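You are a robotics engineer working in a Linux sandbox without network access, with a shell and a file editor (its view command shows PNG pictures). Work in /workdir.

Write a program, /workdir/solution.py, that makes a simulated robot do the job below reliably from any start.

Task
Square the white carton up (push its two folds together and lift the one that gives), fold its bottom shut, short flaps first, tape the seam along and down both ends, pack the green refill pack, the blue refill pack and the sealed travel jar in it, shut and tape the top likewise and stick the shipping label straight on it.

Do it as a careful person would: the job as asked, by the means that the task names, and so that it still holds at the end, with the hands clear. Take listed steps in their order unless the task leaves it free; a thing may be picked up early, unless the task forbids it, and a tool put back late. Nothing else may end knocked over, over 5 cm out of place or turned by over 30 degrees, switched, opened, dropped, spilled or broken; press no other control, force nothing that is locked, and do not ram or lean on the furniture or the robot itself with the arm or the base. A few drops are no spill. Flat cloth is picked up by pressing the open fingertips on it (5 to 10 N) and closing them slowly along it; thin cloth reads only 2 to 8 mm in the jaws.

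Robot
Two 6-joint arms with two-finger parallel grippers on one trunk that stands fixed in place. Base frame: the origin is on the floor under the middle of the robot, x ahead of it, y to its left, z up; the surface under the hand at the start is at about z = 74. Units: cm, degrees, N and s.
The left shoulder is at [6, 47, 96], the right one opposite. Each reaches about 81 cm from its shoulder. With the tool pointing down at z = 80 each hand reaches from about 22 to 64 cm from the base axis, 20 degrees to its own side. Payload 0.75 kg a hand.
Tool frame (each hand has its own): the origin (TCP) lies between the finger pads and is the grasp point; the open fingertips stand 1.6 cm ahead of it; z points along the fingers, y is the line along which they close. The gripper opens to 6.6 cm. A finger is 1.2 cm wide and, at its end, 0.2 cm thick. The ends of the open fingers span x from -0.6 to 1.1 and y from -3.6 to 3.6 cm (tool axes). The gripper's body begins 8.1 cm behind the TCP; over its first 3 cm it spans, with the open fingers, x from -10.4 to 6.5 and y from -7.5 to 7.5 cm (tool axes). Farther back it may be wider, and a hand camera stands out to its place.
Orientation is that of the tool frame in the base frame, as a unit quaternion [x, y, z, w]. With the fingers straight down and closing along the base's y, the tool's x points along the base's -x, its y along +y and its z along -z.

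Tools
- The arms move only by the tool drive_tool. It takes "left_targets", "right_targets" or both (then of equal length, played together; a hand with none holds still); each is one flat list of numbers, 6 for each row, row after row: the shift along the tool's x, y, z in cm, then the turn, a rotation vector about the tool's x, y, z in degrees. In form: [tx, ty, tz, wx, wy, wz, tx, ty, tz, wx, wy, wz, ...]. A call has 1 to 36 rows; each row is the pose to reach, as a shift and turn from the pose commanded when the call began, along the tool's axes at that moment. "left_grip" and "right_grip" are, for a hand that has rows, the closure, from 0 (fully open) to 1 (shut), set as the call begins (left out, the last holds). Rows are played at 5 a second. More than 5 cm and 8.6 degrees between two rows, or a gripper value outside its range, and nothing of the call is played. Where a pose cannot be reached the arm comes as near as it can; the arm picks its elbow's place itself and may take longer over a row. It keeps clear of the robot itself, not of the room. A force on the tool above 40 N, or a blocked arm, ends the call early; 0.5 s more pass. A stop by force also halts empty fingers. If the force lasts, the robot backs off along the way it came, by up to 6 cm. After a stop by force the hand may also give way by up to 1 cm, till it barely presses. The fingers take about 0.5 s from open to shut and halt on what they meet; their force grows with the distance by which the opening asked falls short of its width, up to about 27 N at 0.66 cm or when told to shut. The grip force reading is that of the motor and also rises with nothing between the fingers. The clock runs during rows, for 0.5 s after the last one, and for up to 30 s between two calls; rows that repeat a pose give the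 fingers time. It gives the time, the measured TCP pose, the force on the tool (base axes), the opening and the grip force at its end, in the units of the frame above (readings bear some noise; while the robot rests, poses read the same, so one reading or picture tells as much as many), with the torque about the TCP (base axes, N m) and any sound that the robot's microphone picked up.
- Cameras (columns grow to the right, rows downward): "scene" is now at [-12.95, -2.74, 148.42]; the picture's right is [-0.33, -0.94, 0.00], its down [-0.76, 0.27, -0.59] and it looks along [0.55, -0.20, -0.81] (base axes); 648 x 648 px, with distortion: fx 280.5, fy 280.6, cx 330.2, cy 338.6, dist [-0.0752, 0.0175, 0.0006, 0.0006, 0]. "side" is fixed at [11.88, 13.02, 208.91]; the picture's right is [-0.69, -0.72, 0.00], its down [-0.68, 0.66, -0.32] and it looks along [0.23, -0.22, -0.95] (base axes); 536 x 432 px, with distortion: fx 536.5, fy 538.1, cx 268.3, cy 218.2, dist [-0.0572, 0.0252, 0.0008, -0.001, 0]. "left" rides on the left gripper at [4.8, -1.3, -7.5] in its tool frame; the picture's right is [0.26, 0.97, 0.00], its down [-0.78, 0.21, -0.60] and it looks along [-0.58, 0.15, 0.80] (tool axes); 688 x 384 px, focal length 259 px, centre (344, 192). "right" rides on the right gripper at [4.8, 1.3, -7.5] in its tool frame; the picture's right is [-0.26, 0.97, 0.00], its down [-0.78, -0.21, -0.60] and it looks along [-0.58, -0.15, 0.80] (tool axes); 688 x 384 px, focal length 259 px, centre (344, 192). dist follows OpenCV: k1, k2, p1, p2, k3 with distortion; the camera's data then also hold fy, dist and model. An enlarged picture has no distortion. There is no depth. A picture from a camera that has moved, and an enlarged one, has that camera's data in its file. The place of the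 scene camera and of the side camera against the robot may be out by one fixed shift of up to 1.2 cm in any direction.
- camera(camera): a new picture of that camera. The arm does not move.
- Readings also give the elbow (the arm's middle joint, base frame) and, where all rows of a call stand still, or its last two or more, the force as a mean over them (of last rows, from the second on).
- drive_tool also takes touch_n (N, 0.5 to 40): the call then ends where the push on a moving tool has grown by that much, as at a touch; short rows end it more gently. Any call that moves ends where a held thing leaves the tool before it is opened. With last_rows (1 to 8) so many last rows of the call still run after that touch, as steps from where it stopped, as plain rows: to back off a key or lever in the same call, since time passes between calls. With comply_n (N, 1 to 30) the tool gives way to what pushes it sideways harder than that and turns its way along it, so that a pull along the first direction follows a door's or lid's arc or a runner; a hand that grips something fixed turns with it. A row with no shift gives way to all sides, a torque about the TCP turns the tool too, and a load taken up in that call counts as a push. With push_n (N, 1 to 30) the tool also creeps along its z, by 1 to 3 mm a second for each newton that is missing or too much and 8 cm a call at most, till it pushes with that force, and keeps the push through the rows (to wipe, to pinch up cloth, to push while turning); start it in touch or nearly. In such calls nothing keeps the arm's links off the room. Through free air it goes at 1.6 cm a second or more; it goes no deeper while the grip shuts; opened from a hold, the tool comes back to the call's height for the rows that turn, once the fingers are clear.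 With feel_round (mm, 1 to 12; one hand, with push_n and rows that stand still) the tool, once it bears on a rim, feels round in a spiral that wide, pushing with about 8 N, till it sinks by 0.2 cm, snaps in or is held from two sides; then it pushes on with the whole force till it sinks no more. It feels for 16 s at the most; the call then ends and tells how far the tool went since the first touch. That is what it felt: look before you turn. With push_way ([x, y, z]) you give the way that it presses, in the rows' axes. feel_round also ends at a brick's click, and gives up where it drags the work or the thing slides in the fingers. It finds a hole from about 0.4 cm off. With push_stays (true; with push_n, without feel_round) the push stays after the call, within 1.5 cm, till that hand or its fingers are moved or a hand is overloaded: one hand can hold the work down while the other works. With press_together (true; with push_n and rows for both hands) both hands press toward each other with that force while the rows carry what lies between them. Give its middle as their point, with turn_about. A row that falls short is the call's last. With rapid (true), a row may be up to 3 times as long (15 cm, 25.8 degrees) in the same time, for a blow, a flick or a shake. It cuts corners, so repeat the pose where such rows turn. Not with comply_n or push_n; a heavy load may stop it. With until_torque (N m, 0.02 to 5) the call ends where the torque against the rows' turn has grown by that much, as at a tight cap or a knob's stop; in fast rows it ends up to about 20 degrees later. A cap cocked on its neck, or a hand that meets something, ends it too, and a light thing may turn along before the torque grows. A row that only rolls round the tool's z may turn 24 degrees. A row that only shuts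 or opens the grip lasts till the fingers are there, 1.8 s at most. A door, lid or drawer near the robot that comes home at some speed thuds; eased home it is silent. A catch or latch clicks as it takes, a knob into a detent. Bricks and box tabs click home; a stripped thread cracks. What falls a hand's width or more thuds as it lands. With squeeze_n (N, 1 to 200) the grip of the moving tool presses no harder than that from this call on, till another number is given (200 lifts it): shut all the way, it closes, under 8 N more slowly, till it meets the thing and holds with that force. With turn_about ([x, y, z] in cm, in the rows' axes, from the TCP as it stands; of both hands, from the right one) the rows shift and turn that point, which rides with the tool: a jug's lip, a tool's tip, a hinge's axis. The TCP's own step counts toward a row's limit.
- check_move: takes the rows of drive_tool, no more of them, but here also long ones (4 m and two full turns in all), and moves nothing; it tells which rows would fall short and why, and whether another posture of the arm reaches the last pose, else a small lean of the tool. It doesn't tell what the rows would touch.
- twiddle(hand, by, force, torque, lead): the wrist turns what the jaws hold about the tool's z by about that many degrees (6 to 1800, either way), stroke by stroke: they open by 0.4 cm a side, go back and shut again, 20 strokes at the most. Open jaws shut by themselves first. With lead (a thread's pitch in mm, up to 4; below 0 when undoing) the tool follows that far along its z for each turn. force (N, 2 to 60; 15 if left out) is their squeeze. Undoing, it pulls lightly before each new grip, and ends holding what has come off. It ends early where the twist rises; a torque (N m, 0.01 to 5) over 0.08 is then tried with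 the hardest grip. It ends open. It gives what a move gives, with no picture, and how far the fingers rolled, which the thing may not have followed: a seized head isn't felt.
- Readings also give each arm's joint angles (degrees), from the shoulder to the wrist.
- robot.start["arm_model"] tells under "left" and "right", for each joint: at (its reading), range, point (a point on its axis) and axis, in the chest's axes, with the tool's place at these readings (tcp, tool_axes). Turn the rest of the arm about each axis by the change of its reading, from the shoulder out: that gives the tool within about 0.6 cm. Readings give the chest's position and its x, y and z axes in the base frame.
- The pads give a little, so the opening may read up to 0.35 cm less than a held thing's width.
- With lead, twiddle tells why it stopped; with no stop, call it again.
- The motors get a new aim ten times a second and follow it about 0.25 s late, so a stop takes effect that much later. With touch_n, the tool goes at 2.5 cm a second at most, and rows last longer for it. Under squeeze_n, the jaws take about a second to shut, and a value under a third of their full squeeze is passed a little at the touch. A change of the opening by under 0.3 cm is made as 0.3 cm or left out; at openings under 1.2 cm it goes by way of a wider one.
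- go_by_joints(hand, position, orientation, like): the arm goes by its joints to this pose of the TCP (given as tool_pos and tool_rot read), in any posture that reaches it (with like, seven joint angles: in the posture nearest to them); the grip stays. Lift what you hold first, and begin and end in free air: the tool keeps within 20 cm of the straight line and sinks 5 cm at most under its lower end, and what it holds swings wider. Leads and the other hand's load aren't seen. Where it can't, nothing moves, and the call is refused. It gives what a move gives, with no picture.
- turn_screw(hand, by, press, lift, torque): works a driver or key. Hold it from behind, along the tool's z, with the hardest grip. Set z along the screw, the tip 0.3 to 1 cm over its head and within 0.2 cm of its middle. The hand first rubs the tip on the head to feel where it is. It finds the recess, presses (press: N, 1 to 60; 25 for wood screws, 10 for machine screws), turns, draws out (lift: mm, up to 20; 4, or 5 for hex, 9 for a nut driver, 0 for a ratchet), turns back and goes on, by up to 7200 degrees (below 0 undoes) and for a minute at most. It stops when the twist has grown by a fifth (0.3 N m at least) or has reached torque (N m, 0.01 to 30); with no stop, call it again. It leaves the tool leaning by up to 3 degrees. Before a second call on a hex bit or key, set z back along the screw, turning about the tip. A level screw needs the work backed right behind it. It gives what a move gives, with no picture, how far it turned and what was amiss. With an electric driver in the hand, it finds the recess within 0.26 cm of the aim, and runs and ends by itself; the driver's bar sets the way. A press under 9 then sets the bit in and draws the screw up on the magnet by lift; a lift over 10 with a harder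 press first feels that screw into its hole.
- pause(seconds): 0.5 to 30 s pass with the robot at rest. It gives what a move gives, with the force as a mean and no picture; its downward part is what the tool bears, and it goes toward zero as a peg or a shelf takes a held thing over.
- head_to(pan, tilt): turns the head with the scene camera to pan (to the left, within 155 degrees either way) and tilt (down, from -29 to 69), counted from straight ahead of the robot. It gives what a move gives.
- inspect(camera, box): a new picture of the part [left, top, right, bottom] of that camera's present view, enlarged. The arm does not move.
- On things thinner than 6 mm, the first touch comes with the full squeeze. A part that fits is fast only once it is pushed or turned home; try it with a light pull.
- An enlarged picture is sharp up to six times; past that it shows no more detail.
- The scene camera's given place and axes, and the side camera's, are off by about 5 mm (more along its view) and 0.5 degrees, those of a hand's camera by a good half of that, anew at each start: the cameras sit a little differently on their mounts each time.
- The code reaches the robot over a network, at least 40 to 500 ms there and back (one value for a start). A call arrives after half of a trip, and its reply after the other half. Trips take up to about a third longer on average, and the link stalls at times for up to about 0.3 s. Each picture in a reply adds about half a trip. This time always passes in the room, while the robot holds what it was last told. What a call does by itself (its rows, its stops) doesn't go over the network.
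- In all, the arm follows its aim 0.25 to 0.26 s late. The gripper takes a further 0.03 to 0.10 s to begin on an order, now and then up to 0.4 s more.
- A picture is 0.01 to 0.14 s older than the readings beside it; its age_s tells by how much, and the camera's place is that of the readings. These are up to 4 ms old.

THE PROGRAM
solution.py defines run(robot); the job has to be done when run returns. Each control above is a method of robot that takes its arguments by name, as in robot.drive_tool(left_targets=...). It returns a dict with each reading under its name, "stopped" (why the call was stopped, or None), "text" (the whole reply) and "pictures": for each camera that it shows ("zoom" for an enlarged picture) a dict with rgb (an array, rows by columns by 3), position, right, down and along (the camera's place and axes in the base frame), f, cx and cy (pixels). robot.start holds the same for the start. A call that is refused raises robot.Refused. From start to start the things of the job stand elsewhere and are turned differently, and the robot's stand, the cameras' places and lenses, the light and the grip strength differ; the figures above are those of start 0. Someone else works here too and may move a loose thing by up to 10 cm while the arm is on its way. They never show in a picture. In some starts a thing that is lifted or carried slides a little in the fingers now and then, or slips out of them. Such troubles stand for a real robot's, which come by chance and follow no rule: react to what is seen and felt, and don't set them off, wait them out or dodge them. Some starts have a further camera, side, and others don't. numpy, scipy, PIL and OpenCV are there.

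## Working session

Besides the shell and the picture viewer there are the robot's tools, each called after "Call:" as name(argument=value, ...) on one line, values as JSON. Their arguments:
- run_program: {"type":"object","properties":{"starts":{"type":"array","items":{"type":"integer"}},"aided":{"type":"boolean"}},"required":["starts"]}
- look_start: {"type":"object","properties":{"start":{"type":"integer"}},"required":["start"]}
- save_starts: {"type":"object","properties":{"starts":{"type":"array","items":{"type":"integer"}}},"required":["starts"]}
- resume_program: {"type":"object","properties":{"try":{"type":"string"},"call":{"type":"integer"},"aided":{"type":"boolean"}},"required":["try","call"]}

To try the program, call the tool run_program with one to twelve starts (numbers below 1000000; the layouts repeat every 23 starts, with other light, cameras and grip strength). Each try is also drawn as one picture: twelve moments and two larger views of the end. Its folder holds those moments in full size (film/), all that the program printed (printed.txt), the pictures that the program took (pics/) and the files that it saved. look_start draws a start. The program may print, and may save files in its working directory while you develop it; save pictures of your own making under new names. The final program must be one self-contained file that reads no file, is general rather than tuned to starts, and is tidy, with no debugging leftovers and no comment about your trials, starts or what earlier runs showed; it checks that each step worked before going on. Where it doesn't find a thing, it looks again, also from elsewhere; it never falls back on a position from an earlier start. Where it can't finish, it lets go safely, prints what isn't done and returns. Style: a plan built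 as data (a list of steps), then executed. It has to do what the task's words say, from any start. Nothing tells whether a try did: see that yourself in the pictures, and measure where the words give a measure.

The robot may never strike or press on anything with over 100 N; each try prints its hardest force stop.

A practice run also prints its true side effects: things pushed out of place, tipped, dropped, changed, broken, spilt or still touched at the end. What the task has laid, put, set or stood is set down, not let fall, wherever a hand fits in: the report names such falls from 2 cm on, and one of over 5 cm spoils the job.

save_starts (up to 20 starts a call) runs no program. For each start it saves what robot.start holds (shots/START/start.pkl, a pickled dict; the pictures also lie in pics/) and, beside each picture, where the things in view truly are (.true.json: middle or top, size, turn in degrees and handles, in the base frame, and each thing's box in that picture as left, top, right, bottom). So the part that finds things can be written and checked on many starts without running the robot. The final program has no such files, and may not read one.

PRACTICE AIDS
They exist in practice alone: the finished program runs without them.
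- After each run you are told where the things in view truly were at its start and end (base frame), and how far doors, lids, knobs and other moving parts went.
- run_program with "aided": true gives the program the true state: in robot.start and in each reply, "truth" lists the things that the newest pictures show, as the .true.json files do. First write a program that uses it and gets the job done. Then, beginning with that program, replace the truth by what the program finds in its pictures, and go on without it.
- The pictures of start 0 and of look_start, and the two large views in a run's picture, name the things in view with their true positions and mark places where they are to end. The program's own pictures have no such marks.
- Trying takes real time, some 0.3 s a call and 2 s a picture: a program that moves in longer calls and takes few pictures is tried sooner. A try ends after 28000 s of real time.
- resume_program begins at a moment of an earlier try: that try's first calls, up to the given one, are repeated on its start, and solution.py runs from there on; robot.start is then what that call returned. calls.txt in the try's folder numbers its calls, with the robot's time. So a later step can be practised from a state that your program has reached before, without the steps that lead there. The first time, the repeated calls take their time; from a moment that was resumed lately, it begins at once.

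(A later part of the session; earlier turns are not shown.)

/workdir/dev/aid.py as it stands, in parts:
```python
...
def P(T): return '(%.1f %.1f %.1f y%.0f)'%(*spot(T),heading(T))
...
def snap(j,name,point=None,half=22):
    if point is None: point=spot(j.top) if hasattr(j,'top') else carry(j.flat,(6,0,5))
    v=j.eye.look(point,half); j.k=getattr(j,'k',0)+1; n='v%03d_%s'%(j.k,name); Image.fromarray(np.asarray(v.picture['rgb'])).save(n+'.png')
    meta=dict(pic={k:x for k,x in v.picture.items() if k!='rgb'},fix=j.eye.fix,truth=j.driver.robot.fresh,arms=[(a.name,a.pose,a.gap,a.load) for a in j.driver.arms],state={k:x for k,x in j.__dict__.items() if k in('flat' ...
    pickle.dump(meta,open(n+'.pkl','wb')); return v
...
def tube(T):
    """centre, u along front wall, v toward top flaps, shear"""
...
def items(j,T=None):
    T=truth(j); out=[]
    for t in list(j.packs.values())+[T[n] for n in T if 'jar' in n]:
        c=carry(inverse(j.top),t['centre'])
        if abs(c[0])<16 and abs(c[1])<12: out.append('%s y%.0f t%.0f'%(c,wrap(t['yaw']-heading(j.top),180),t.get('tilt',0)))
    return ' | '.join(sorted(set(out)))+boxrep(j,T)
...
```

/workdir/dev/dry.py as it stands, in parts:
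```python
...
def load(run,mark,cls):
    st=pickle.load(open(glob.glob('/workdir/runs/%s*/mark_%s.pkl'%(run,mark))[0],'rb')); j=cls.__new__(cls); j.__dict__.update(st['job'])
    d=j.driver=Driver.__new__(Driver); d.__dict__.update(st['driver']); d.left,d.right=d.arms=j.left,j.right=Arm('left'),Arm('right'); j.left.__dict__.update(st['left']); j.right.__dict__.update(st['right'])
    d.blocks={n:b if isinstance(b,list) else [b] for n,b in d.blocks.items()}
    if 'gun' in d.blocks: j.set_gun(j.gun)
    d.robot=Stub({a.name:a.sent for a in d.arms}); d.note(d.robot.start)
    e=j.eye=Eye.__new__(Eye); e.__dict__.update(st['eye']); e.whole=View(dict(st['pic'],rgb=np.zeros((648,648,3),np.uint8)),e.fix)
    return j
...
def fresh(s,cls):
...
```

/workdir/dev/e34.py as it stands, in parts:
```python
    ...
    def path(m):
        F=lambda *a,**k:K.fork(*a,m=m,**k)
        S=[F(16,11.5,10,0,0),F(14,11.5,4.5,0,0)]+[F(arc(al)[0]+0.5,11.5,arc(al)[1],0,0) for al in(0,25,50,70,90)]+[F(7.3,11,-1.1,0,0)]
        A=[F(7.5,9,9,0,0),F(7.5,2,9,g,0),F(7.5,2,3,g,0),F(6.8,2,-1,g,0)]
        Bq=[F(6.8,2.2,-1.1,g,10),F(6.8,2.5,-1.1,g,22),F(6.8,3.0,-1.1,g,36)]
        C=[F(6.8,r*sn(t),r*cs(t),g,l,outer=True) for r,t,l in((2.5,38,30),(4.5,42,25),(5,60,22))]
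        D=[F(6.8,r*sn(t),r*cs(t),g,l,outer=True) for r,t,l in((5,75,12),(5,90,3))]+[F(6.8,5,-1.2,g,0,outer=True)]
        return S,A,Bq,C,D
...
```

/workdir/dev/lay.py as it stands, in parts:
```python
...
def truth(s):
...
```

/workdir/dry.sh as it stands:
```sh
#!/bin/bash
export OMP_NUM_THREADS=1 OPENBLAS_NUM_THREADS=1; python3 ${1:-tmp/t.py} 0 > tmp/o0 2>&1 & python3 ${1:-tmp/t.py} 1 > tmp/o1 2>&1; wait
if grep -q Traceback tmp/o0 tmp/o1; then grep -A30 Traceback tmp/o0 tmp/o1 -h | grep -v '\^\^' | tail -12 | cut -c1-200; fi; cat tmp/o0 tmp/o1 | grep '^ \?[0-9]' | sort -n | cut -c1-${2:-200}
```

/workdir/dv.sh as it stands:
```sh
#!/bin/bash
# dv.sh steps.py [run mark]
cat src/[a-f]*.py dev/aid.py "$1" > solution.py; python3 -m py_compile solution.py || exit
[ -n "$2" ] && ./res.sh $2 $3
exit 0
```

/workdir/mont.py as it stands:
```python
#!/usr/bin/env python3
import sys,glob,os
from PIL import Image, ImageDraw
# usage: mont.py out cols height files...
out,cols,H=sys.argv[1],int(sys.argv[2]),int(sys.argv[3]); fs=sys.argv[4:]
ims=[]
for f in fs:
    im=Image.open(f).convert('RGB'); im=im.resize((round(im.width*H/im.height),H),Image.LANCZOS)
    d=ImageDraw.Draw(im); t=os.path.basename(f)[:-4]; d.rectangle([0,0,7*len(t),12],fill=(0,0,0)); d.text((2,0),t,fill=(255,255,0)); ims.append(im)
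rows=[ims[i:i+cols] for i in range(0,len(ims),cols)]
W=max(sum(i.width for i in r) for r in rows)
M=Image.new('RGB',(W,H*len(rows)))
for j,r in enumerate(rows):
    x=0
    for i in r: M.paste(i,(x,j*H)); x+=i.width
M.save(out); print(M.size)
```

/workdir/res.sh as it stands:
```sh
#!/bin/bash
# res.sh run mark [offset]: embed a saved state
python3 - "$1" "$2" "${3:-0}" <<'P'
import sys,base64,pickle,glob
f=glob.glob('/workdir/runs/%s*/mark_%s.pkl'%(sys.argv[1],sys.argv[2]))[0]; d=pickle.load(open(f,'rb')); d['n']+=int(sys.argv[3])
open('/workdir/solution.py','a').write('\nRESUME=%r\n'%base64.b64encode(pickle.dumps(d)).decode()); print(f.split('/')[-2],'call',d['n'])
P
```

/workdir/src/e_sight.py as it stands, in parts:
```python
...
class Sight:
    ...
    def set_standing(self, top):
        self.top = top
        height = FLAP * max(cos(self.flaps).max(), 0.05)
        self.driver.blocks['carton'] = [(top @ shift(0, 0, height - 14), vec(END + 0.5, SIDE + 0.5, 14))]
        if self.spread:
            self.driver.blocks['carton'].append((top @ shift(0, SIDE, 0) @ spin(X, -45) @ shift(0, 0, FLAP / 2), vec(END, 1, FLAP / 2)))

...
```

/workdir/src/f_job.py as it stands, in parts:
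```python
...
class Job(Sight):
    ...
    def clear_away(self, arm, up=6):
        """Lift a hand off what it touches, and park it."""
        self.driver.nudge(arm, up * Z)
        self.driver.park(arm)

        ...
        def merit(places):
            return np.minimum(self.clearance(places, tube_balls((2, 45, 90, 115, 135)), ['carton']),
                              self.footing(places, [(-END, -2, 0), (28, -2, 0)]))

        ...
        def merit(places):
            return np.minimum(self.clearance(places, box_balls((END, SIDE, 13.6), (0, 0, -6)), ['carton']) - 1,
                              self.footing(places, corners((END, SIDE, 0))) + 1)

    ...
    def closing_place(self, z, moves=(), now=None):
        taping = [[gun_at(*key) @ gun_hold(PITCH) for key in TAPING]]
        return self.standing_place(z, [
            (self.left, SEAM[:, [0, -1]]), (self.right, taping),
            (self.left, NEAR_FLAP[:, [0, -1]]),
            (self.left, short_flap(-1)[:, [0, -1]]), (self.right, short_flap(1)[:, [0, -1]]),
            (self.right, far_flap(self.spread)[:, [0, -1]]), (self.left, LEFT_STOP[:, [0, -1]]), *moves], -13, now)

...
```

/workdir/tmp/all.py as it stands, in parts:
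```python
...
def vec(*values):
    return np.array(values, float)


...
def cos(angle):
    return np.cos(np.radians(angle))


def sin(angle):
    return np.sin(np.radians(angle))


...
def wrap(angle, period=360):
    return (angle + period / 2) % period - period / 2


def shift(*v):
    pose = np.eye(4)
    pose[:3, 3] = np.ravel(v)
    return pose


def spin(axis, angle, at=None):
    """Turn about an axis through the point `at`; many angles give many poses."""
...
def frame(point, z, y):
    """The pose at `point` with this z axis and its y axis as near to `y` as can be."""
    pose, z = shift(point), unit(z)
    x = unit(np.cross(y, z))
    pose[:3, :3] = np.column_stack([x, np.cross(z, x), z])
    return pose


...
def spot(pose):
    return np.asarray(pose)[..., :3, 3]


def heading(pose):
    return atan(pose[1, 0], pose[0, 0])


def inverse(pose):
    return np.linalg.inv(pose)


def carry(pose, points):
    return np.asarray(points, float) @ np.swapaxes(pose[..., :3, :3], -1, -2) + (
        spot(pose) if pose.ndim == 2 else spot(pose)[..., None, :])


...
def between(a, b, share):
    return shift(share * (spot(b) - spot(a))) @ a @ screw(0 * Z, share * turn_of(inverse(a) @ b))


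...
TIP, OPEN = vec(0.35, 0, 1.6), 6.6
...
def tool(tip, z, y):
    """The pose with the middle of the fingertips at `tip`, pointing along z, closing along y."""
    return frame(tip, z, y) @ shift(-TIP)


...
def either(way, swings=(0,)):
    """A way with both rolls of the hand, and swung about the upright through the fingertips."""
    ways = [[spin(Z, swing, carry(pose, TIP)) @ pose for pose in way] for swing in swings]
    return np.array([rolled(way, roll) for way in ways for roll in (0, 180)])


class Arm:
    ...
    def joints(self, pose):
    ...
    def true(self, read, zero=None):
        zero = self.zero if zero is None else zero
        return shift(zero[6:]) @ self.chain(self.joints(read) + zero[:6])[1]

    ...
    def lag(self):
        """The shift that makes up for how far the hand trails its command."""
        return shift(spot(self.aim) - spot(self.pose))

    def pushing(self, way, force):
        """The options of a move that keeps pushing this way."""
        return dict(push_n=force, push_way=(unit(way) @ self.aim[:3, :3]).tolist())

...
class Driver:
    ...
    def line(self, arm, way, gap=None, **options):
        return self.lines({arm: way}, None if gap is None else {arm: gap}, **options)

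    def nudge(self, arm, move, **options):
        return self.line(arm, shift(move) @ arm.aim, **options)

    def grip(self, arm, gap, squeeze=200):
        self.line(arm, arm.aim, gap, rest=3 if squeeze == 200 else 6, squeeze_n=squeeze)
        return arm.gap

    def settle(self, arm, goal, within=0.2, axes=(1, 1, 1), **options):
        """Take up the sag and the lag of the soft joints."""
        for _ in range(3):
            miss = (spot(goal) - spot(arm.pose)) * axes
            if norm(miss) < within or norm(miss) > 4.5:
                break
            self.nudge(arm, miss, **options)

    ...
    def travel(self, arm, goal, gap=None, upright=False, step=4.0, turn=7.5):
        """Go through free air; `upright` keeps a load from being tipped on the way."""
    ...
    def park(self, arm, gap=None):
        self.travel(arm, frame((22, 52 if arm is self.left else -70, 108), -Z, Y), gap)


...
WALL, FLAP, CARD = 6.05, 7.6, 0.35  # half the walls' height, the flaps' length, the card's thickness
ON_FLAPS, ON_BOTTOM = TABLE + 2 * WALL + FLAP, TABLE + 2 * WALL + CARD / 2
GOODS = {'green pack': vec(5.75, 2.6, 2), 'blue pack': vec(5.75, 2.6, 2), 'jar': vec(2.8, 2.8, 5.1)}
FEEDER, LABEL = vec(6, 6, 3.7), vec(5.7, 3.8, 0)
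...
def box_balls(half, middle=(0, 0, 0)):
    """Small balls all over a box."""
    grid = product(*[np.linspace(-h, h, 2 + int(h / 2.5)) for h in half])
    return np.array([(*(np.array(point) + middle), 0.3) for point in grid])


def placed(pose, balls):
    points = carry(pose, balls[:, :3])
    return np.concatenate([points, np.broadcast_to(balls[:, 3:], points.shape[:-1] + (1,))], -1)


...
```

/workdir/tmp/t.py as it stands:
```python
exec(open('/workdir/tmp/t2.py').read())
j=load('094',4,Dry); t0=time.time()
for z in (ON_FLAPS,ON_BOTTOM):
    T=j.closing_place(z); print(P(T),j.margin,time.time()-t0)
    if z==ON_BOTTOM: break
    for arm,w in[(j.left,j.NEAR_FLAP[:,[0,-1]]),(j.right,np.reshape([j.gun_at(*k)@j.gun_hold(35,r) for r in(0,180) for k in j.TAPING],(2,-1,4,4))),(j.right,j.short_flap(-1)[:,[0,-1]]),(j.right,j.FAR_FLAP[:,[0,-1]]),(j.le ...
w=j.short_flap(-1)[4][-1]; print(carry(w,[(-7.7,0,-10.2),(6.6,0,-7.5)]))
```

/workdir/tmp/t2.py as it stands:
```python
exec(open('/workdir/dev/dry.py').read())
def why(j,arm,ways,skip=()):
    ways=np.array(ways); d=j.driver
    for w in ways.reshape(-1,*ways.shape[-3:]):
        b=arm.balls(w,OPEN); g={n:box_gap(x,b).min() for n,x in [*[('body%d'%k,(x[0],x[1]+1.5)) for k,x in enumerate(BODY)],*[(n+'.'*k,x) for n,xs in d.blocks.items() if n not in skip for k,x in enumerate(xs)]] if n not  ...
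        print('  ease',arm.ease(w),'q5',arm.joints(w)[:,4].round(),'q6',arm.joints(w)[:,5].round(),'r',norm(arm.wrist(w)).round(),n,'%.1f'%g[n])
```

```bash
cd /workdir; ls runs/127_start12 runs/127_start12/film | head -60; cat runs/127_start12/printed.txt; cat dev/lay.py | head -40; python3 - <<'P'
import sys; sys.path.insert(0,'dev'); import lay, json
T=lay.truth(12)
for n,t in T.items():
    if 'label' in n or 'feeder' in n or 'leaf' in n or 'sheet' in n: print(n,t)
print(list(T))
P
```

```text
runs/127_start12:
calls.txt
film
film.png
log.pkl
mark_28.pkl
mark_29.pkl
pics
printed.txt
solution.py
v067_hand.pkl
v067_hand.png
v068_at.pkl
v068_at.png
v069_shut.pkl
v069_shut.png
v070_up0.pkl
v070_up0.png
v071_up1.pkl
v071_up1.png
v072_up2.pkl
v072_up2.png
v073_up3.pkl
v073_up3.png
v074_trouble.pkl
v074_trouble.png

runs/127_start12/film:
00_1252s.png
01_1269s.png
02_1269s.png
03_1272s.png
04_1275s.png
05_1275s.png
06_1279s.png
07_1279s.png
08_1283s.png
09_1287s.png
10_1287s.png
11_1298s.png
(49.4 13.9 81.5 y0) (49.5 13.7 81.5 y-1) 0.9114352941176471
#28 look done: call 602 t=1258 cpu 1 margin 2.1
   at w 2.98 tip [45.3 13.8 81.5] ([50.0, 14.0, 81.5], [7.6, 11.4, 0.0], -90.0, 0, [81.4, 81.6]) [ 0.1 -2.   5.8]
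   shut w 0.22 tip [45.4 13.7 81.8] ([50.0, 14.0, 81.9], [7.6, 11.4, 0.0], -90.0, 0, [81.5, 82.4]) [ 0.  -2.   5.7]
   up0 w 0.00 tip [45.6 13.7 82.8] ([50.1, 14.0, 82.5], [7.6, 11.4, 0.0], -90.0, 6, [81.5, 83.6]) [ 0.  -1.7  5.8]
   up1 w 0.00 tip [45.9 13.9 84.4] ([50.3, 14.2, 83.4], [7.6, 11.4, 0.0], -90.0, 19, [81.5, 85.2]) [ 0.1 -1.1  6. ]
   up2 w 0.00 tip [46.5 14.1 87.2] ([50.2, 14.4, 84.8], [7.6, 11.4, 0.0], -90.0, 38, [81.5, 88.0]) [0.1 0.5 6. ]
   up3 w 0.00 tip [46.6 14.  92.2] ([50.2, 14.2, 89.8], [7.6, 11.4, 0.0], -90.0, 39, [86.4, 93.1]) [0.1 0.6 5.9]
#29 pick done: call 629 t=1287 cpu 2 margin 2.1
TROUBLE carry_ no free way for the left arm
   at l tip [46.6 14.  92.2] err [-0.2  0.2 -1.2] F [ 0.6 -3.5 -7.5] w 0.0 ease 6.9
   at r tip [ 21.6 -70.  106.4] err [-0. -0. -0.] F [ 1.1 -1.1 -1.3] w 5.47 ease 8.3
import json,glob,pickle,numpy as np,cv2
def truth(s):
    T={}
    for f in sorted(glob.glob(f'/workdir/shots/{s}/pics/*true.json')):
        d=json.load(open(f)); L=[v for v in d.values() if isinstance(v,list)][0]
        for t in L:
            n=t['name']
            if n=='refill pack': n+=str(t['centre'][:2])
            T[n]=t
    return T
def rect(c,sz,yaw):
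    a=np.radians(yaw); u=np.array([np.cos(a),np.sin(a)]); v=np.array([-u[1],u[0]])
    return np.array([np.array(c[:2])+u*i*sz[0]/2+v*j*sz[1]/2 for i,j in((1,1),(1,-1),(-1,-1),(-1,1))])
if __name__=='__main__':
    S=3.0; ims=[]
    for s in range(23):
        T=truth(s); im=np.full((int(65*S),int(125*S),3),255,np.uint8)
        px=lambda P:np.round(np.stack([(50-np.array(P)[...,1])*S,(80-np.array(P)[...,0])*S],-1)).astype(np.int32)
        for x in range(20,80,10): cv2.line(im,tuple(px([x,50])),tuple(px([x,-75])),(230,230,230))
        for y in range(-70,50,10): cv2.line(im,tuple(px([15,y])),tuple(px([80,y])),(230,230,230) if y else (160,160,160))
        cv2.circle(im,tuple(px([6,47])),int(60*S),(255,180,180)); cv2.circle(im,tuple(px([6,47])),int(76*S),(255,180,180)); cv2.circle(im,tuple(px([6,-47])),int(60*S),(180,255,180))
        for n,t in T.items():
            if n=='white carton':
                a=np.radians(t['yaw']); u=np.array([np.cos(a),np.sin(a)])
                cv2.polylines(im,[px(rect(np.array(t['centre'][:2])+7.5*u,(37,27.5),t['yaw']))],True,(0,0,0))
            elif n.startswith('refill'): cv2.fillPoly(im,[px(rect(t['centre'],t['size'],t['yaw']))],(0,160,0))
            elif 'jar' in n: cv2.circle(im,tuple(px(t['centre'][:2])),int(2.8*S),(0,120,220),-1)
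            elif 'feeder' in n: cv2.polylines(im,[px(rect(t['centre'],t['size'],t['yaw']))],True,(60,60,60),2)
            elif 'label' in n: cv2.polylines(im,[px(rect(t['centre'],t['size'],t['yaw']))],True,(200,0,200))
            elif 'gun' in n:
                a=np.radians(t['yaw']); u=np.array([np.cos(a),np.sin(a)]); v=np.array([-u[1],u[0]]); H=np.array(t['handles'][0][:2])
                cv2.fillPoly(im,[px(rect(H,(12.8,2.3),t['yaw']))],(255,0,0)); cv2.circle(im,tuple(px(H+12.6*u+2.4*v)),int(5.4*S),(0,140,255),2); cv2.circle(im,tuple(px(H+23.15*u-3.8*v)),int(1.2*S),(0,0,0),-1)
            elif 'white' not in n: print(s,n,t.get('centre'),t.get('size'))
        cv2.putText(im,str(s),(3,14),0,0.5,(0,0,255),1); cv2.rectangle(im,(0,0),(im.shape[1]-1,im.shape[0]-1),(0,0,0)); ims.append(im)
    ims.append(ims[0]*0)
    cv2.imwrite('/workdir/tmp/m.png',np.vstack([np.hstack(ims[i:i+4]) for i in range(0,24,4)]))
shipping label {'name': 'shipping label', 'centre': [50.0, 14.0, 81.5], 'size': [7.6, 11.4, 0.0], 'yaw': -90.0, 'tilt': 0, 'foot_top_z': [81.4, 81.6], 'box': [255, 128, 309, 167]}
label feeder {'name': 'label feeder', 'centre': [52.6, 14.0, 77.7], 'size': [12.0, 11.8, 7.5], 'yaw': -90.0, 'tilt': 0, 'foot_top_z': [74.0, 81.5], 'box': [261, 118, 322, 180]}
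['white carton', 'refill pack[26.2, 9.2]', 'white carton inside', 'refill pack[37.0, 10.0]', 'sealed travel jar', 'shipping label', 'white carton left bottom flap', 'white carton left wall', 'white carton front bottom flap', 'white carton left top flap', 'white carton front top flap', 'white carton back bottom flap', 'white carton back wall', 'white carton back top flap', 'label feeder']
```

```bash
cd /workdir; python3 mont.py tmp/m.png 4 330 runs/127_start12/v067_hand.png runs/127_start12/v068_at.png runs/127_start12/v072_up2.png runs/127_start12/v074_trouble.png; cat start0/pics/000_scene.json | head -c 3000; ls start0/pics
```

```text
(1581, 330)
{"position": [-12.95, -2.74, 148.42], "right": [-0.3331, -0.9429, 0.0], "down": [-0.7635, 0.2697, -0.5868], "along": [0.5533, -0.1955, -0.8097], "f": 280.5, "cx": 330.2, "cy": 338.6, "fy": 280.6, "dist": [-0.0752, 0.0175, 0.0006, 0.0006, 0], "model": "radial", "age_s": 0.038}000_left.json
000_left.png
000_right.json
000_right.png
000_scene.json
000_scene.png
000_side.json
000_side.png
```

View /workdir/tmp/m.png

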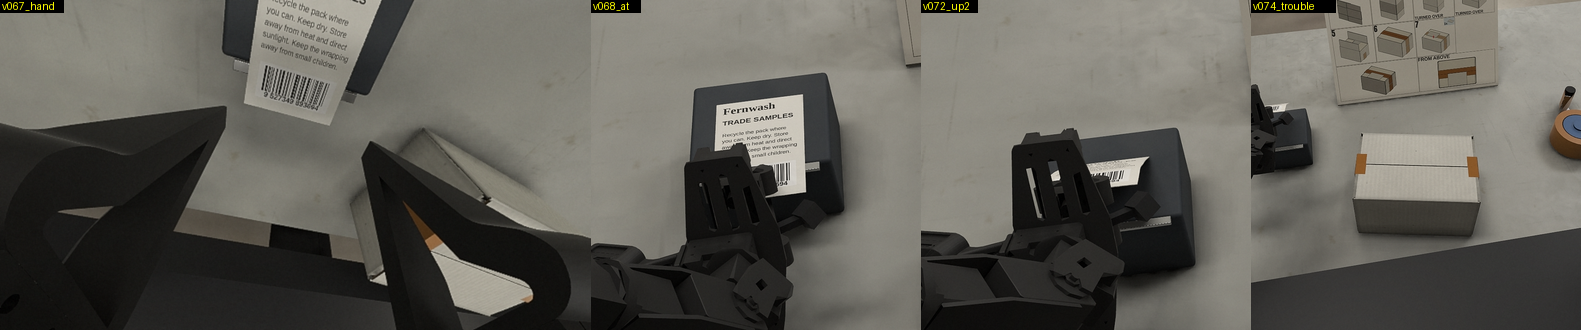

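View /workdir/runs/127_start12/v074_trouble.png

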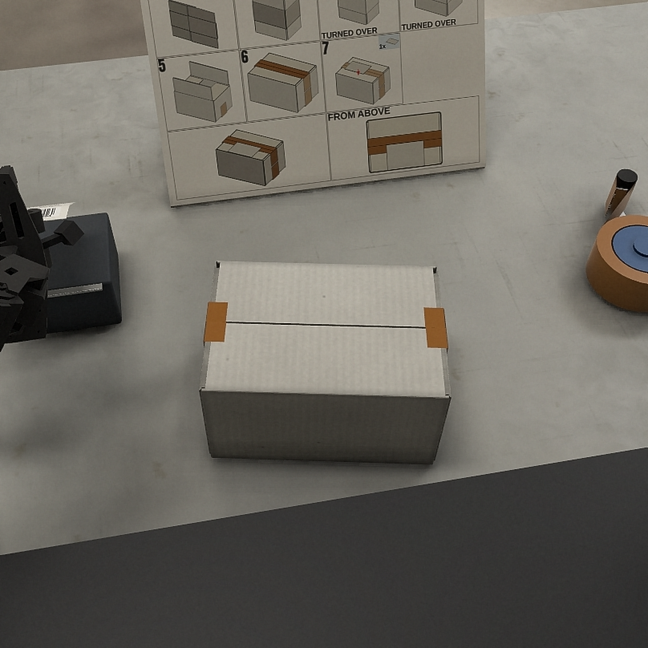

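```bash
cd /workdir; ls runs/125_start12 | tr '\n' ' '; cat runs/125_start12/printed.txt | cut -c1-220; python3 mont.py tmp/m.png 4 400 $(ls runs/125_start12/v*top.png runs/125_start12/v*box.png | tail -4)
```

```text
calls.txt film film.png log.pkl mark_22.pkl mark_23.pkl mark_24.pkl mark_25.pkl mark_26.pkl mark_27.pkl mark_28.pkl pics printed.txt solution.py v054_hand.pkl v054_hand.png v055_held.pkl v055_held.png v056_held.pkl v056_held.png v057_held.pkl v057_held.png v058_held.pkl v058_held.png v059_held.pkl v059_held.png v060_held.pkl v060_held.png v061_held.pkl v061_held.png v062_top.pkl v062_top.png v063_held.pkl v063_held.png v064_held.pkl v064_held.png v065_held.pkl v065_held.png v066_held.pkl v066_held.png v067_box.pkl v067_box.png    v54 hand gun (55.5 -54.8 76.9 y13) -> (56.1 -54.8 76.9 y14) q 0.85 true (55.4 -55.6 76.9 y12)
#22 take_gun done: call 497 t=1077 cpu 2 margin 2.1
   v55 held q 0.84 err [ 0.1  0.3 -0.3] grip [-23.9   3.6   0. ] pitch 22 off -0.6 -0.2 | roller [19.6  1.8  3.4] lean 33 tilt 2.9 yaw 1.5
   v56 held q 0.83 err [ 0.3 -0.2 -0.3] grip [-24.    3.5  -0.2] pitch 21 off -0.5 -0.7 | roller [-14.7  -0.3  -3.6] lean 16 tilt -0.0 yaw 0.4
#23 reach_wall done: call 509 t=1097 cpu 3 margin 2.1
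   [513 drive_tool]  ['heard: rip']
   [516 drive_tool]  ['heard: rip']
   [517 drive_tool]  ['heard: rip, rip']
   v57 held q 0.85 err [ 0.1 -0.2 -0.4] grip [-24.    3.7  -0.1] pitch 20 off 6.2 0.5 | roller [-11.2   0.9   1.3] lean 25 tilt 1.0 yaw 0.2
   v58 held q 0.85 err [ 0.1 -0.1 -0.3] grip [-24.    3.7  -0.2] pitch 21 off 5.7 1.7 | roller [-10.5   0.8   1.7] lean 24 tilt 1.0 yaw -1.8
   v59 held q 0.85 err [ 0.  -0.1 -0.1] grip [-24.1   3.6  -0.2] pitch 22 off 1.3 -0.2 | roller [-8.5  0.1  1.7] lean 20 tilt -0.9 yaw -0.6
   [531 drive_tool]  ['heard: rip']
#24 tape_left_wall done: call 531 t=1127 cpu 4 margin 2.1
   v60 held q 0.86 err [ 0.4 -0.1 -0.2] grip [-24.2   3.7  -0.2] pitch 23 off 1.5 0.5 | roller [-8.6  0.3  1.4] lean 22 tilt -0.1 yaw -1.6
   [537 drive_tool]  ['heard: rip']
   [539 drive_tool]  ['heard: rip']
   [540 drive_tool]  ['heard: rip']
   [541 drive_tool]  ['heard: rip']
   v61 held q 0.84 err [-0.1  0.  -0.1] grip [-24.1   3.7  -0.2] pitch 22 off 5.8 1.2 | roller [0.1 0.4 1.2] lean 35 tilt 1.1 yaw 0.5
   [545 drive_tool]  ['heard: rip']
   [546 drive_tool]  ['heard: rip']
   [547 drive_tool]  ['heard: rip']
   [548 drive_tool]  ['heard: rip']
   [549 drive_tool]  ['heard: rip']
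   [550 drive_tool]  ['heard: rip']
10.2 fk [10.1  0.1  1. ] [-24.    3.7  -0.1] pitch 22 off 6.7 1.7 | roller [10.   0.2  1.3] lean 37 t 1.0 y 3.4 || box [-0.2  0.2 -0. ] y0 t0 btf=91 ftf=90 1.55
#25 tape_top done: call 552 t=1161 cpu 3 margin 2.1
   v62 top (31.6 -12.3 86.3 y-102) sh 90 [95. 92. 88. 90.] q 0.47 true (34.2 -12.8 y-103) z 86.2 tilt 0 sh 90 btf=91 ftf=90 ltf=100 rtf=101
   v63 held q 0.85 err [ 0.2  0.5 -0.4] grip [-24.2   3.6  -0. ] pitch 21 off -2.6 -0.2 | roller [14.1 -0.4 -0.4] lean 42 tilt 2.1 yaw -0.3
   v64 held q 0.83 err [ 0.1  0.3 -0.3] grip [-24.4   3.5  -0. ] pitch 20 off -2.8 -1.0 | roller [13.6 -0.5 -0.1] lean 67 tilt 0.9 yaw -1.3
   v65 held q 0.84 err [-0.1  0.1 -0.3] grip [-24.3   3.5   0. ] pitch 19 off -6.9 -1.5 | roller [13.3  1.  -2.7] lean 61 tilt 2.0 yaw 1.2
   [582 drive_tool]  ['heard: snap']
[-5.5 42. ] fk [12.7 -0.2 -5.5] [-24.2   3.5  -0.1] pitch 19 off -9.0 -2.5 | roller [13.6 -0.2 -5.5] lean 37 t 1.1 y -0.0 || box [ 0.2  2.9 -0. ] y-0 t0 btf=91 ftf=90 -1.08
#26 tape_right_wall done: call 589 t=1229 cpu 6 margin 2.1
   v66 held q 0.84 err [ 0.3  0.3 -0.6] grip [-24.1   3.5   0. ] pitch 19 off -5.9 -3.5 | roller [20.  -0.1 -0.4] lean 35 tilt -0.1 yaw 1.4
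#27 put_gun_back done: call 600 t=1252 cpu 2 margin 2.1
#28 show done: call 601 t=1252 cpu 0 margin 2.1
(800, 400)
```

View /workdir/tmp/m.png

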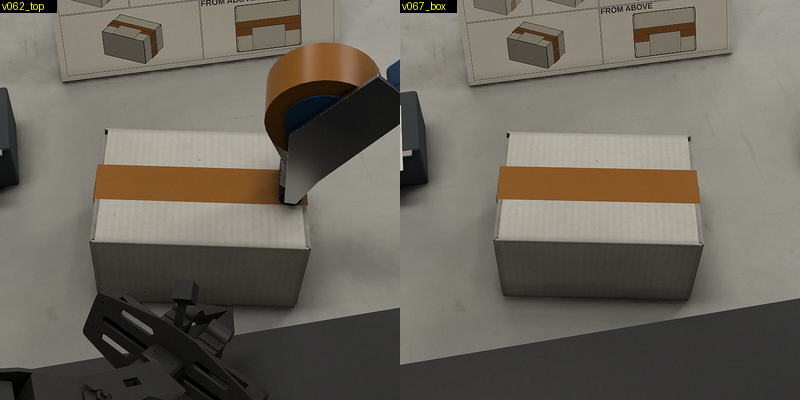

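```bash
cd /workdir; python3 mont.py tmp/m.png 3 420 runs/127_start12/film/00_1252s.png runs/127_start12/film/11_1298s.png runs/125_start12/film/11*.png; python3 - <<'P'
import json,glob
for f in sorted(glob.glob('/workdir/shots/12/pics/*true.json'))[:1]:
    d=json.load(open(f)); print(d.keys())
P
```

```text
(2016, 420)
dict_keys(['time_s', 'things'])
```

View /workdir/tmp/m.png

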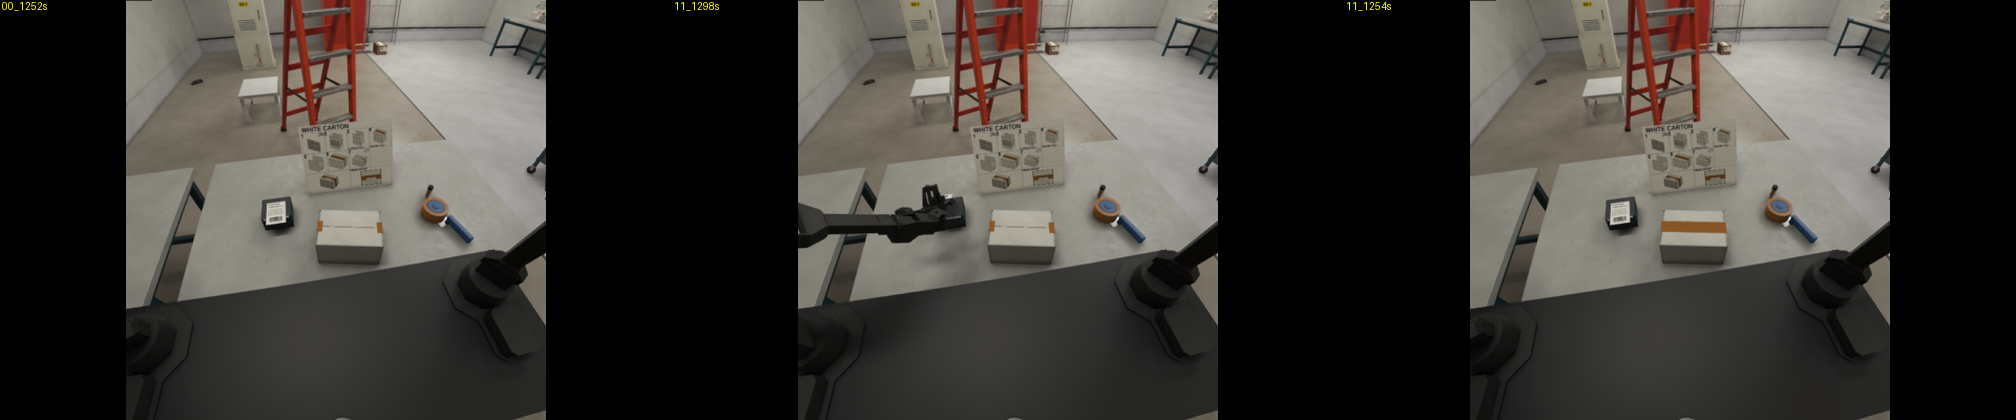

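```bash
cd /workdir; cat > tmp/t3.py <<'E'
exec(open('/workdir/tmp/t2.py').read())
def pinch(x=0,z=0,p=25): return tool((x-4.2,0,z),(cos(p),0,-sin(p)),Z)
for s in range(int(sys.argv[1]),23,2):
    j=fresh(s,Dry); d=j.driver
    for n in GOODS: del d.blocks[n]
    j.flaps=vec(0,0,0,-43); j.top=j.closing_place(ON_BOTTOM); m=j.margin; j.flaps=vec(90,90,90,90); j.set_standing(j.top)
    L=j.top@shift(0,3.4,0)
    a=d.merit(j.left,either([j.label@pinch(-4),j.label@pinch()]),['label','feeder'],3)
    a2=d.merit(j.left,either([j.label@pinch(-3,0,40),j.label@pinch(0,0,40)]),['label','feeder'],3)
    a3=d.merit(j.left,either([j.label@pinch(-4),j.label@pinch()]),['label','feeder','carton'],3)
    b=d.merit(j.left,either([L@pinch(2,9),L@pinch(0,0.3,33),L@pinch(-4,2,33)]),['label','carton'],1)
    print('%2d'%s,P(j.top),'m%.1f'%m,P(j.label),'pick',a,a2,a3,'place',b,j.left.joints(either([j.label@pinch(),L@pinch()]))[...,5].round().ravel())
E
./dry.sh tmp/t3.py
```

```text
 0 (35.4 -13.0 86.3 y-100) m1.1 (55.4 3.3 81.5 y23) pick [-6.  -5.4] [-5.2 -4.7] [-2.1 -0.9] place [-0.4  4.5] [  -8. -159.  168.   20.]
 1 (35.2 -13.0 86.3 y-100) m1.1 (55.0 9.0 81.5 y0) pick [-1.5  4.4] [1.2 3.3] [6.1 6.3] place [-0.3  4.6] [ -42. -159.  137.   20.]
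 2 (33.6 -13.0 86.3 y-100) m0.9 (50.0 9.0 81.5 y0) pick [-2.   3.8] [1.  4.5] [4.8 4.8] place [0.2 5.7] [ -47. -156.  132.   23.]
 3 (34.1 -16.0 86.3 y-105) m0.7 (51.6 11.4 81.5 y-2) pick [3.3 6. ] [4.8 5.8] [6. 6.] place [-20.    1.5] [ -51. -167.  128.   12.]
 4 (34.1 -16.0 86.3 y-105) m0.7 (46.7 13.5 81.5 y7) pick [2.5 2.9] [3.6 7.4] [2.9 2.9] place [-20.    1.5] [ -52. -167.  127.   12.]
 5 (33.5 -16.0 86.3 y-105) m0.4 (58.3 9.5 81.5 y24) pick [-2.3  0.5] [1.1 1.3] [1.5 1.9] place [-20.    1.8] [ -21. -166.  157.   13.]
 6 (34.6 -13.0 86.3 y-100) m1.1 (52.8 2.6 81.5 y31) pick [-4.6 -3.9] [-3.8 -3.2] [-4.6 -3.9] place [-0.1  5. ] [  -7. -158.  173.   21.]
 7 (34.2 -13.0 86.3 y-100) m1.1 (47.2 9.1 81.5 y6) pick [-2.3  1.8] [0.7 2.8] [3.2 3.1] place [-0.   4.8] [ -45. -157.  134.   22.]
 8 (33.8 -13.0 86.3 y-100) m1.1 (47.3 14.7 81.5 y-18) pick [3.8 4. ] [4.9 4.8] [3.8 4. ] place [0.1 5.6] [ -74. -156.  105.   22.]
 9 (33.5 -16.0 86.3 y-105) m0.4 (53.4 5.5 81.5 y-8) pick [0.2 6. ] [2.1 2.9] [6.3 6.5] place [-20.    1.8] [ -44. -166.  134.   13.]
10 (33.9 -16.0 86.3 y-105) m0.6 (43.1 10.7 81.5 y26) pick [-2.3  0.8] [0.7 2.9] [2.5 2.3] place [-20.    1.6] [ -40. -166.  138.   12.]
11 (35.8 -13.0 86.3 y-100) m1.1 (54.6 11.3 81.5 y10) pick [-2.3  4. ] [1.  3.8] [5.6 5.8] place [-0.5  4.2] [ -39. -160.  140.   19.]
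12 (34.2 -13.0 86.3 y-100) m1.1 (50.0 14.0 81.5 y0) pick [2.6 4.8] [4.1 7.2] [4.8 4.8] place [-0.   5.3] [ -55. -157.  124.   22.]
13 (39.3 -16.0 86.3 y-100) m-0.6 (63.4 -5.2 81.5 y-1) pick [ -3.4 -20. ] [-4.8 -4.2] [ -3.4 -20. ] place [-1.2 -0.3] [  11. -173. -169.    5.]
14 (34.5 -16.0 86.3 y-105) m1.0 (56.1 14.5 81.5 y-3) pick [7.5 7.6] [6.1 5.3] [7.5 7.6] place [-20.    1.2] [ -54. -168.  125.   11.]
15 (34.1 -16.0 86.3 y-105) m0.7 (56.8 2.4 81.5 y-16) pick [0.7 5.7] [ 2.2 -0.3] [5.6 5.7] place [-20.    1.5] [ -43. -167.  136.   12.]
16 (36.4 -14.5 86.3 y-100) m1.1 (58.4 15.1 81.5 y-18) pick [7.2 6.9] [2.2 2.1] [7.2 6.9] place [-20.    2.8] [ -71. -164.  108.   15.]
17 (39.2 -13.0 86.3 y-105) m0.1 (60.5 8.2 81.5 y-6) pick [-0.4  5.5] [1.8 0.3] [5.4 5.6] place [-20.    0.1] [ -40. -170.  139.    8.]
18 (34.3 -16.0 86.3 y-105) m0.7 (47.2 11.5 81.5 y-4) pick [3.1 3.1] [4.8 7.5] [3.1 3.1] place [-20.    1.3] [ -56. -167.  123.   11.]
19 (33.5 -16.0 86.3 y-105) m0.4 (48.6 -3.2 81.5 y8) pick [-5.1 -4.8] [-4.9 -4.6] [1.1 1.6] place [-20.    1.8] [ -18. -166.  160.   13.]
20 (32.7 -17.5 86.3 y-105) m0.2 (42.4 -0.1 81.5 y17) pick [-3.1 -2.5] [-2.4 -2.1] [1.6 1.8] place [-20.    1.2] [ -26. -168.  152.   10.]
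21 (38.1 -14.5 86.3 y-100) m0.0 (56.5 0.2 81.5 y12) pick [-4.4 -3.8] [ -4. -20.] [-0.3  0.3] place [-20.    1.6] [ -11. -167.  167.   12.]
22 (35.6 -13.0 86.3 y-100) m1.1 (53.7 14.9 81.5 y-20) pick [7.1 6.7] [3.  2.9] [7.1 6.7] place [-0.5  4.4] [ -74. -159.  105.   19.]
```

```bash
cd /workdir; cat > dev/e58.py <<'E'
STEPS=[('x',)]*27+[('pick',),('carry_',),('lay',),('wipe',)]
SW=0
def lab(j,tag,half=12,at=None):
    T=truth(j); t=T.get('shipping label'); F=j.left.pose
    try:
        M,u,v,th=tube(T); up=v*np.sign(v[2]); u=u*np.sign(u@j.top[:3,0]); top=frame(M+up*WALL,up,np.cross(up,u))
    except Exception: top=j.top
    print('  ',tag,'w %.2f'%j.left.gap,'tip',carry(inverse(top)@F,TIP),t and (carry(inverse(top),t['centre']),'yaw %.1f'%wrap(t['yaw']+90-heading(top),180),t['tilt'],t['foot_top_z']),'box',P(top)); snap(j,tag,carry(F,(0,0,5)) if at is None else at,half)
def label_pinch(swing,x=0,z=0,pitch=25): return shift(x-4.2,0,z)@spin(Y,pitch)@spin(Z,-swing)@tool(0*Z,X,-Z)
def pick(j):
    d,arm=j.driver,j.left
    way=j.label@[label_pinch(SW,-4.5),label_pinch(SW)]
    d.travel(arm,way[0],3); d.settle(arm,way[0],0.15); d.line(arm,arm.lag@way[1],step=0.8); d.settle(arm,way[1],0.15)
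    d.grip(arm,0); del d.blocks['label']
    d.line(arm,j.label@[label_pinch(SW,x,z) for x,z in((0.3,2),(0.8,4),(1.5,7),(1.5,14))],step=0.7); lab(j,'up')
def carry_(j):
    d,arm=j.driver,j.left; L=j.top@shift(0,3.4,0)
    d.travel(arm,L@label_pinch(SW,2,10),upright=True,step=2); d.settle(arm,L@label_pinch(SW,2,8.5),0.15); lab(j,'over')
def lay(j):
    d,arm=j.driver,j.left; L=j.top@shift(0,3.4,0.3)
    for a in (36,25,14,5):
        g=L@label_pinch(SW,9.9-9.8*cos(a),9.8*sin(a),30); d.line(arm,arm.lag@g,step=0.5); lab(j,'lay%d'%a)
def wipe(j):
    d,arm=j.driver,j.right; L=j.top@shift(0,3.4,0.3)
    def w(x,y,z,t=25): return L@tool((x,y,z),(-sin(t),0,-cos(t)),Y)
    d.travel(arm,w(4,0,5),4); d.settle(arm,w(4,0,2)); d.line(arm,arm.lag@w(4,0,0),step=0.6); d.line(arm,arm.aim,rest=6,push_stays=True,**arm.pushing(-Z,7)); lab(j,'press',at=spot(L))
    d.grip(j.left,1.2); lab(j,'open',at=spot(L)); d.nudge(j.left,-5*L[:3,0]+0.3*Z,step=0.6); lab(j,'off',at=spot(L)); d.nudge(j.left,-3*L[:3,0]+8*Z); d.park(j.left); lab(j,'free',at=spot(L))
    d.line(arm,arm.lag@w(-5,0,0),step=0.8,**arm.pushing(-Z,7)); j.clear_away(arm); lab(j,'end',at=spot(L))
E
./dv.sh dev/e58.py 125 27
```

```text
125_start12 call 600
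```

Call:
resume_program(try="runs/125_start12", call=600, aided=true)

```text
start 12: the program ran to its end; ended at 1285 s after 11 calls; force stops 0; side effects: order label is still touched; sealed travel jar was let fall 3 cm into its place; picture: runs/128_start12/film.png
truly, at the start (base frame, cm): white carton middle [40.0, -12.5, 74.2], turned -90.0 degrees; refill pack middle [26.2, 9.2, 76.0], turned 78.0 degrees; white carton inside top [34.5, -12.5, 81.8], turned -90.0 degrees; refill pack middle [37.0, 10.0, 76.0], turned -93.0 degrees; sealed travel jar middle [27.2, 27.3, 79.1], turned 106.0 degrees; shipping label middle [50.0, 14.0, 81.5], turned -90.0 degrees; white carton left bottom flap middle [30.5, -9.0, 74.8], turned to 0.0 degrees (shut 90.0, open 0.0); white carton left wall middle [40.0, -9.0, 74.8], turned to 2.0 degrees (shut 90.0, open 0.0); white carton front bottom flap middle [30.1, -12.5, 74.2], turned to 0.0 degrees (shut 90.0, open 0.0); white carton left top flap middle [49.5, -9.0, 74.8], turned to 0.0 degrees (shut 90.0, open 0.0); white carton front top flap middle [49.9, -12.5, 74.2], turned to 0.0 degrees (shut 90.0, open 0.0); white carton back bottom flap middle [30.1, -27.5, 75.1], turned to 0.0 degrees (shut 90.0, open 0.0); white carton back wall middle [40.0, -27.5, 75.1], turned to 178.0 degrees (shut 90.0, open 0.0); white carton back top flap middle [49.9, -27.5, 75.1], turned to 0.0 degrees (shut 90.0, open 0.0); label feeder middle [52.6, 14.0, 77.7], turned -90.0 degrees
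truly, at the end (base frame, cm): white carton middle [41.5, -14.1, 80.2], turned -102.0 degrees; shipping label middle [50.2, 14.3, 92.0], turned -90.0 degrees; label feeder middle [52.6, 14.0, 77.7], turned -90.0 degrees; white carton left wall middle [36.4, -1.6, 80.2], turned to 89.7 degrees (shut 90.0, open 0.0); white carton left top flap middle [35.6, -5.2, 85.2], turned to 101.1 degrees (shut 90.0, open 0.0); white carton front top flap middle [37.8, -13.3, 86.3], turned to 90.7 degrees (shut 90.0, open 0.0); white carton back top flap middle [30.2, -11.7, 86.2], turned to 91.1 degrees (shut 90.0, open 0.0); white carton back wall middle [26.5, -10.9, 80.2], turned to 90.3 degrees (shut 90.0, open 0.0); white carton right top flap middle [32.4, -19.8, 85.1], turned to 102.2 degrees (shut 90.0, open 0.0); blue tape gun middle [40.3, -53.6, 76.9], turned 15.0 degrees; white carton right wall middle [31.7, -23.4, 80.2], turned to 89.7 degrees (shut 90.0, open 0.0)
truly, parts that move: white carton left bottom flap turns from 90 (shut) to 0 (open) degrees: 0 at the start, 0 to 0 on the way, 0 at the end; white carton left wall turns from 90 (shut) to 0 (open) degrees: 2 at the start, 2 to 89.7 on the way, 89.7 at the end; white carton front bottom flap turns from 90 (shut) to 0 (open) degrees: 0 at the start, 0 to 0 on the way, 0 at the end; white carton left top flap turns from 90 (shut) to 0 (open) degrees: 0 at the start, 0 to 101.1 on the way, 101.1 at the end; white carton front top flap turns from 90 (shut) to 0 (open) degrees: 0 at the start, 0 to 90.7 on the way, 90.7 at the end; white carton back bottom flap turns from 90 (shut) to 0 (open) degrees: 0 at the start, 0 to 0 on the way, 0 at the end; white carton back wall turns from 90 (shut) to 0 (open)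 degrees: 178 at the start, 90.3 to 178 on the way, 90.3 at the end; white carton back top flap turns from 90 (shut) to 0 (open) degrees: 0 at the start, 0 to 91.1 on the way, 91.1 at the end
   up w 0.00 tip [-28.6   6.7   8. ] (array([-29.7,  10.1,   5.3]), 'yaw -77.9', 39, [88.3, 95.0]) box (34.0 -12.5 86.2 y-102)
#28 pick done: call 610 t=1273 cpu 1 margin 2.1
TROUBLE carry_ no free way for the left arm
   at l tip [46.5 14.  94.2] err [-0.2  0.1 -1.2] F [-0.4 -1.2 -6.4] w 0.0 ease 5.8
   at r tip [ 21.7 -70.  106.3] err [ 0.  -0.  -0.1] F [ 0.7 -1.9 -0.9] w 5.47 ease 8.3
```

```bash
cd /workdir; cat > tmp/t3.py <<'E'
exec(open('/workdir/tmp/t2.py').read())
j=load('128',28,Dry); d=j.driver; arm=j.left
def label_pinch(swing,x=0,z=0,pitch=25): return shift(x-4.2,0,z)@spin(Y,pitch)@spin(Z,-swing)@tool(0*Z,X,-Z)
L=j.top@shift(0,3.4,0); print(j.flaps,P(j.top),list(d.blocks),arm.load.shape)
for w in ([arm.aim],[L@label_pinch(0,2,10)],[between(arm.aim,L@label_pinch(0,2,10),s) for s in np.linspace(0,1,6)]): why(j,arm,[w]); print(arm.joints(w))
E
python3 tmp/t3.py
```

```text
[94.9 92.4 88.  90. ] (33.8 -12.5 86.3 y-102) ['leaflet', 'feeder', 'carton', 'gun'] (0, 4)
  ease [5.8] q5 [50.] q6 [152.] r [40.] feeder 10.7
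[[-57.3  18.3 108.5  86.4  50.2 151.8]]
  ease [5.1] q5 [51.] q6 [3.] r [54.] carton 5.7
[[-47.3  41.8  65.7 -71.6  51.2   2.8]]
  ease [5.8 6.3 2.1 1.3 5.6 5.1] q5 [50. 33. 16. 13. 30. 51.] q6 [152. 148. 129.  47.  14.   3.] r [40. 39. 39. 42. 47. 54.] carton 5.7
[[ -57.3   18.3  108.5   86.4   50.2  151.8]
 [ -56.4   15.9  112.   102.1   33.3  148.3]
 [ -53.4   16.4  110.9  134.5   16.5  128.8]
 [ -50.    20.4  103.9 -131.5   13.4   47. ]
 [ -47.7   28.5   89.8  -88.4   30.3   13.9]
 [ -47.3   41.8   65.7  -71.6   51.2    2.8]]
```

```bash
cd /workdir; python3 - <<'E'
s=open('dev/e58.py').read()
s=s.replace("d.travel(arm,L@label_pinch(SW,2,10),upright=True,step=2);","arm.load=placed(inverse(label_pinch(SW,0,0,-12)),box_balls(LABEL)); d.travel(arm,L@label_pinch(SW,2,10),step=2); arm.load=arm.load[:0];")
open('dev/e58.py','w').write(s)
E
./dv.sh dev/e58.py 128 28
```

```text
128_start12 call 610
```

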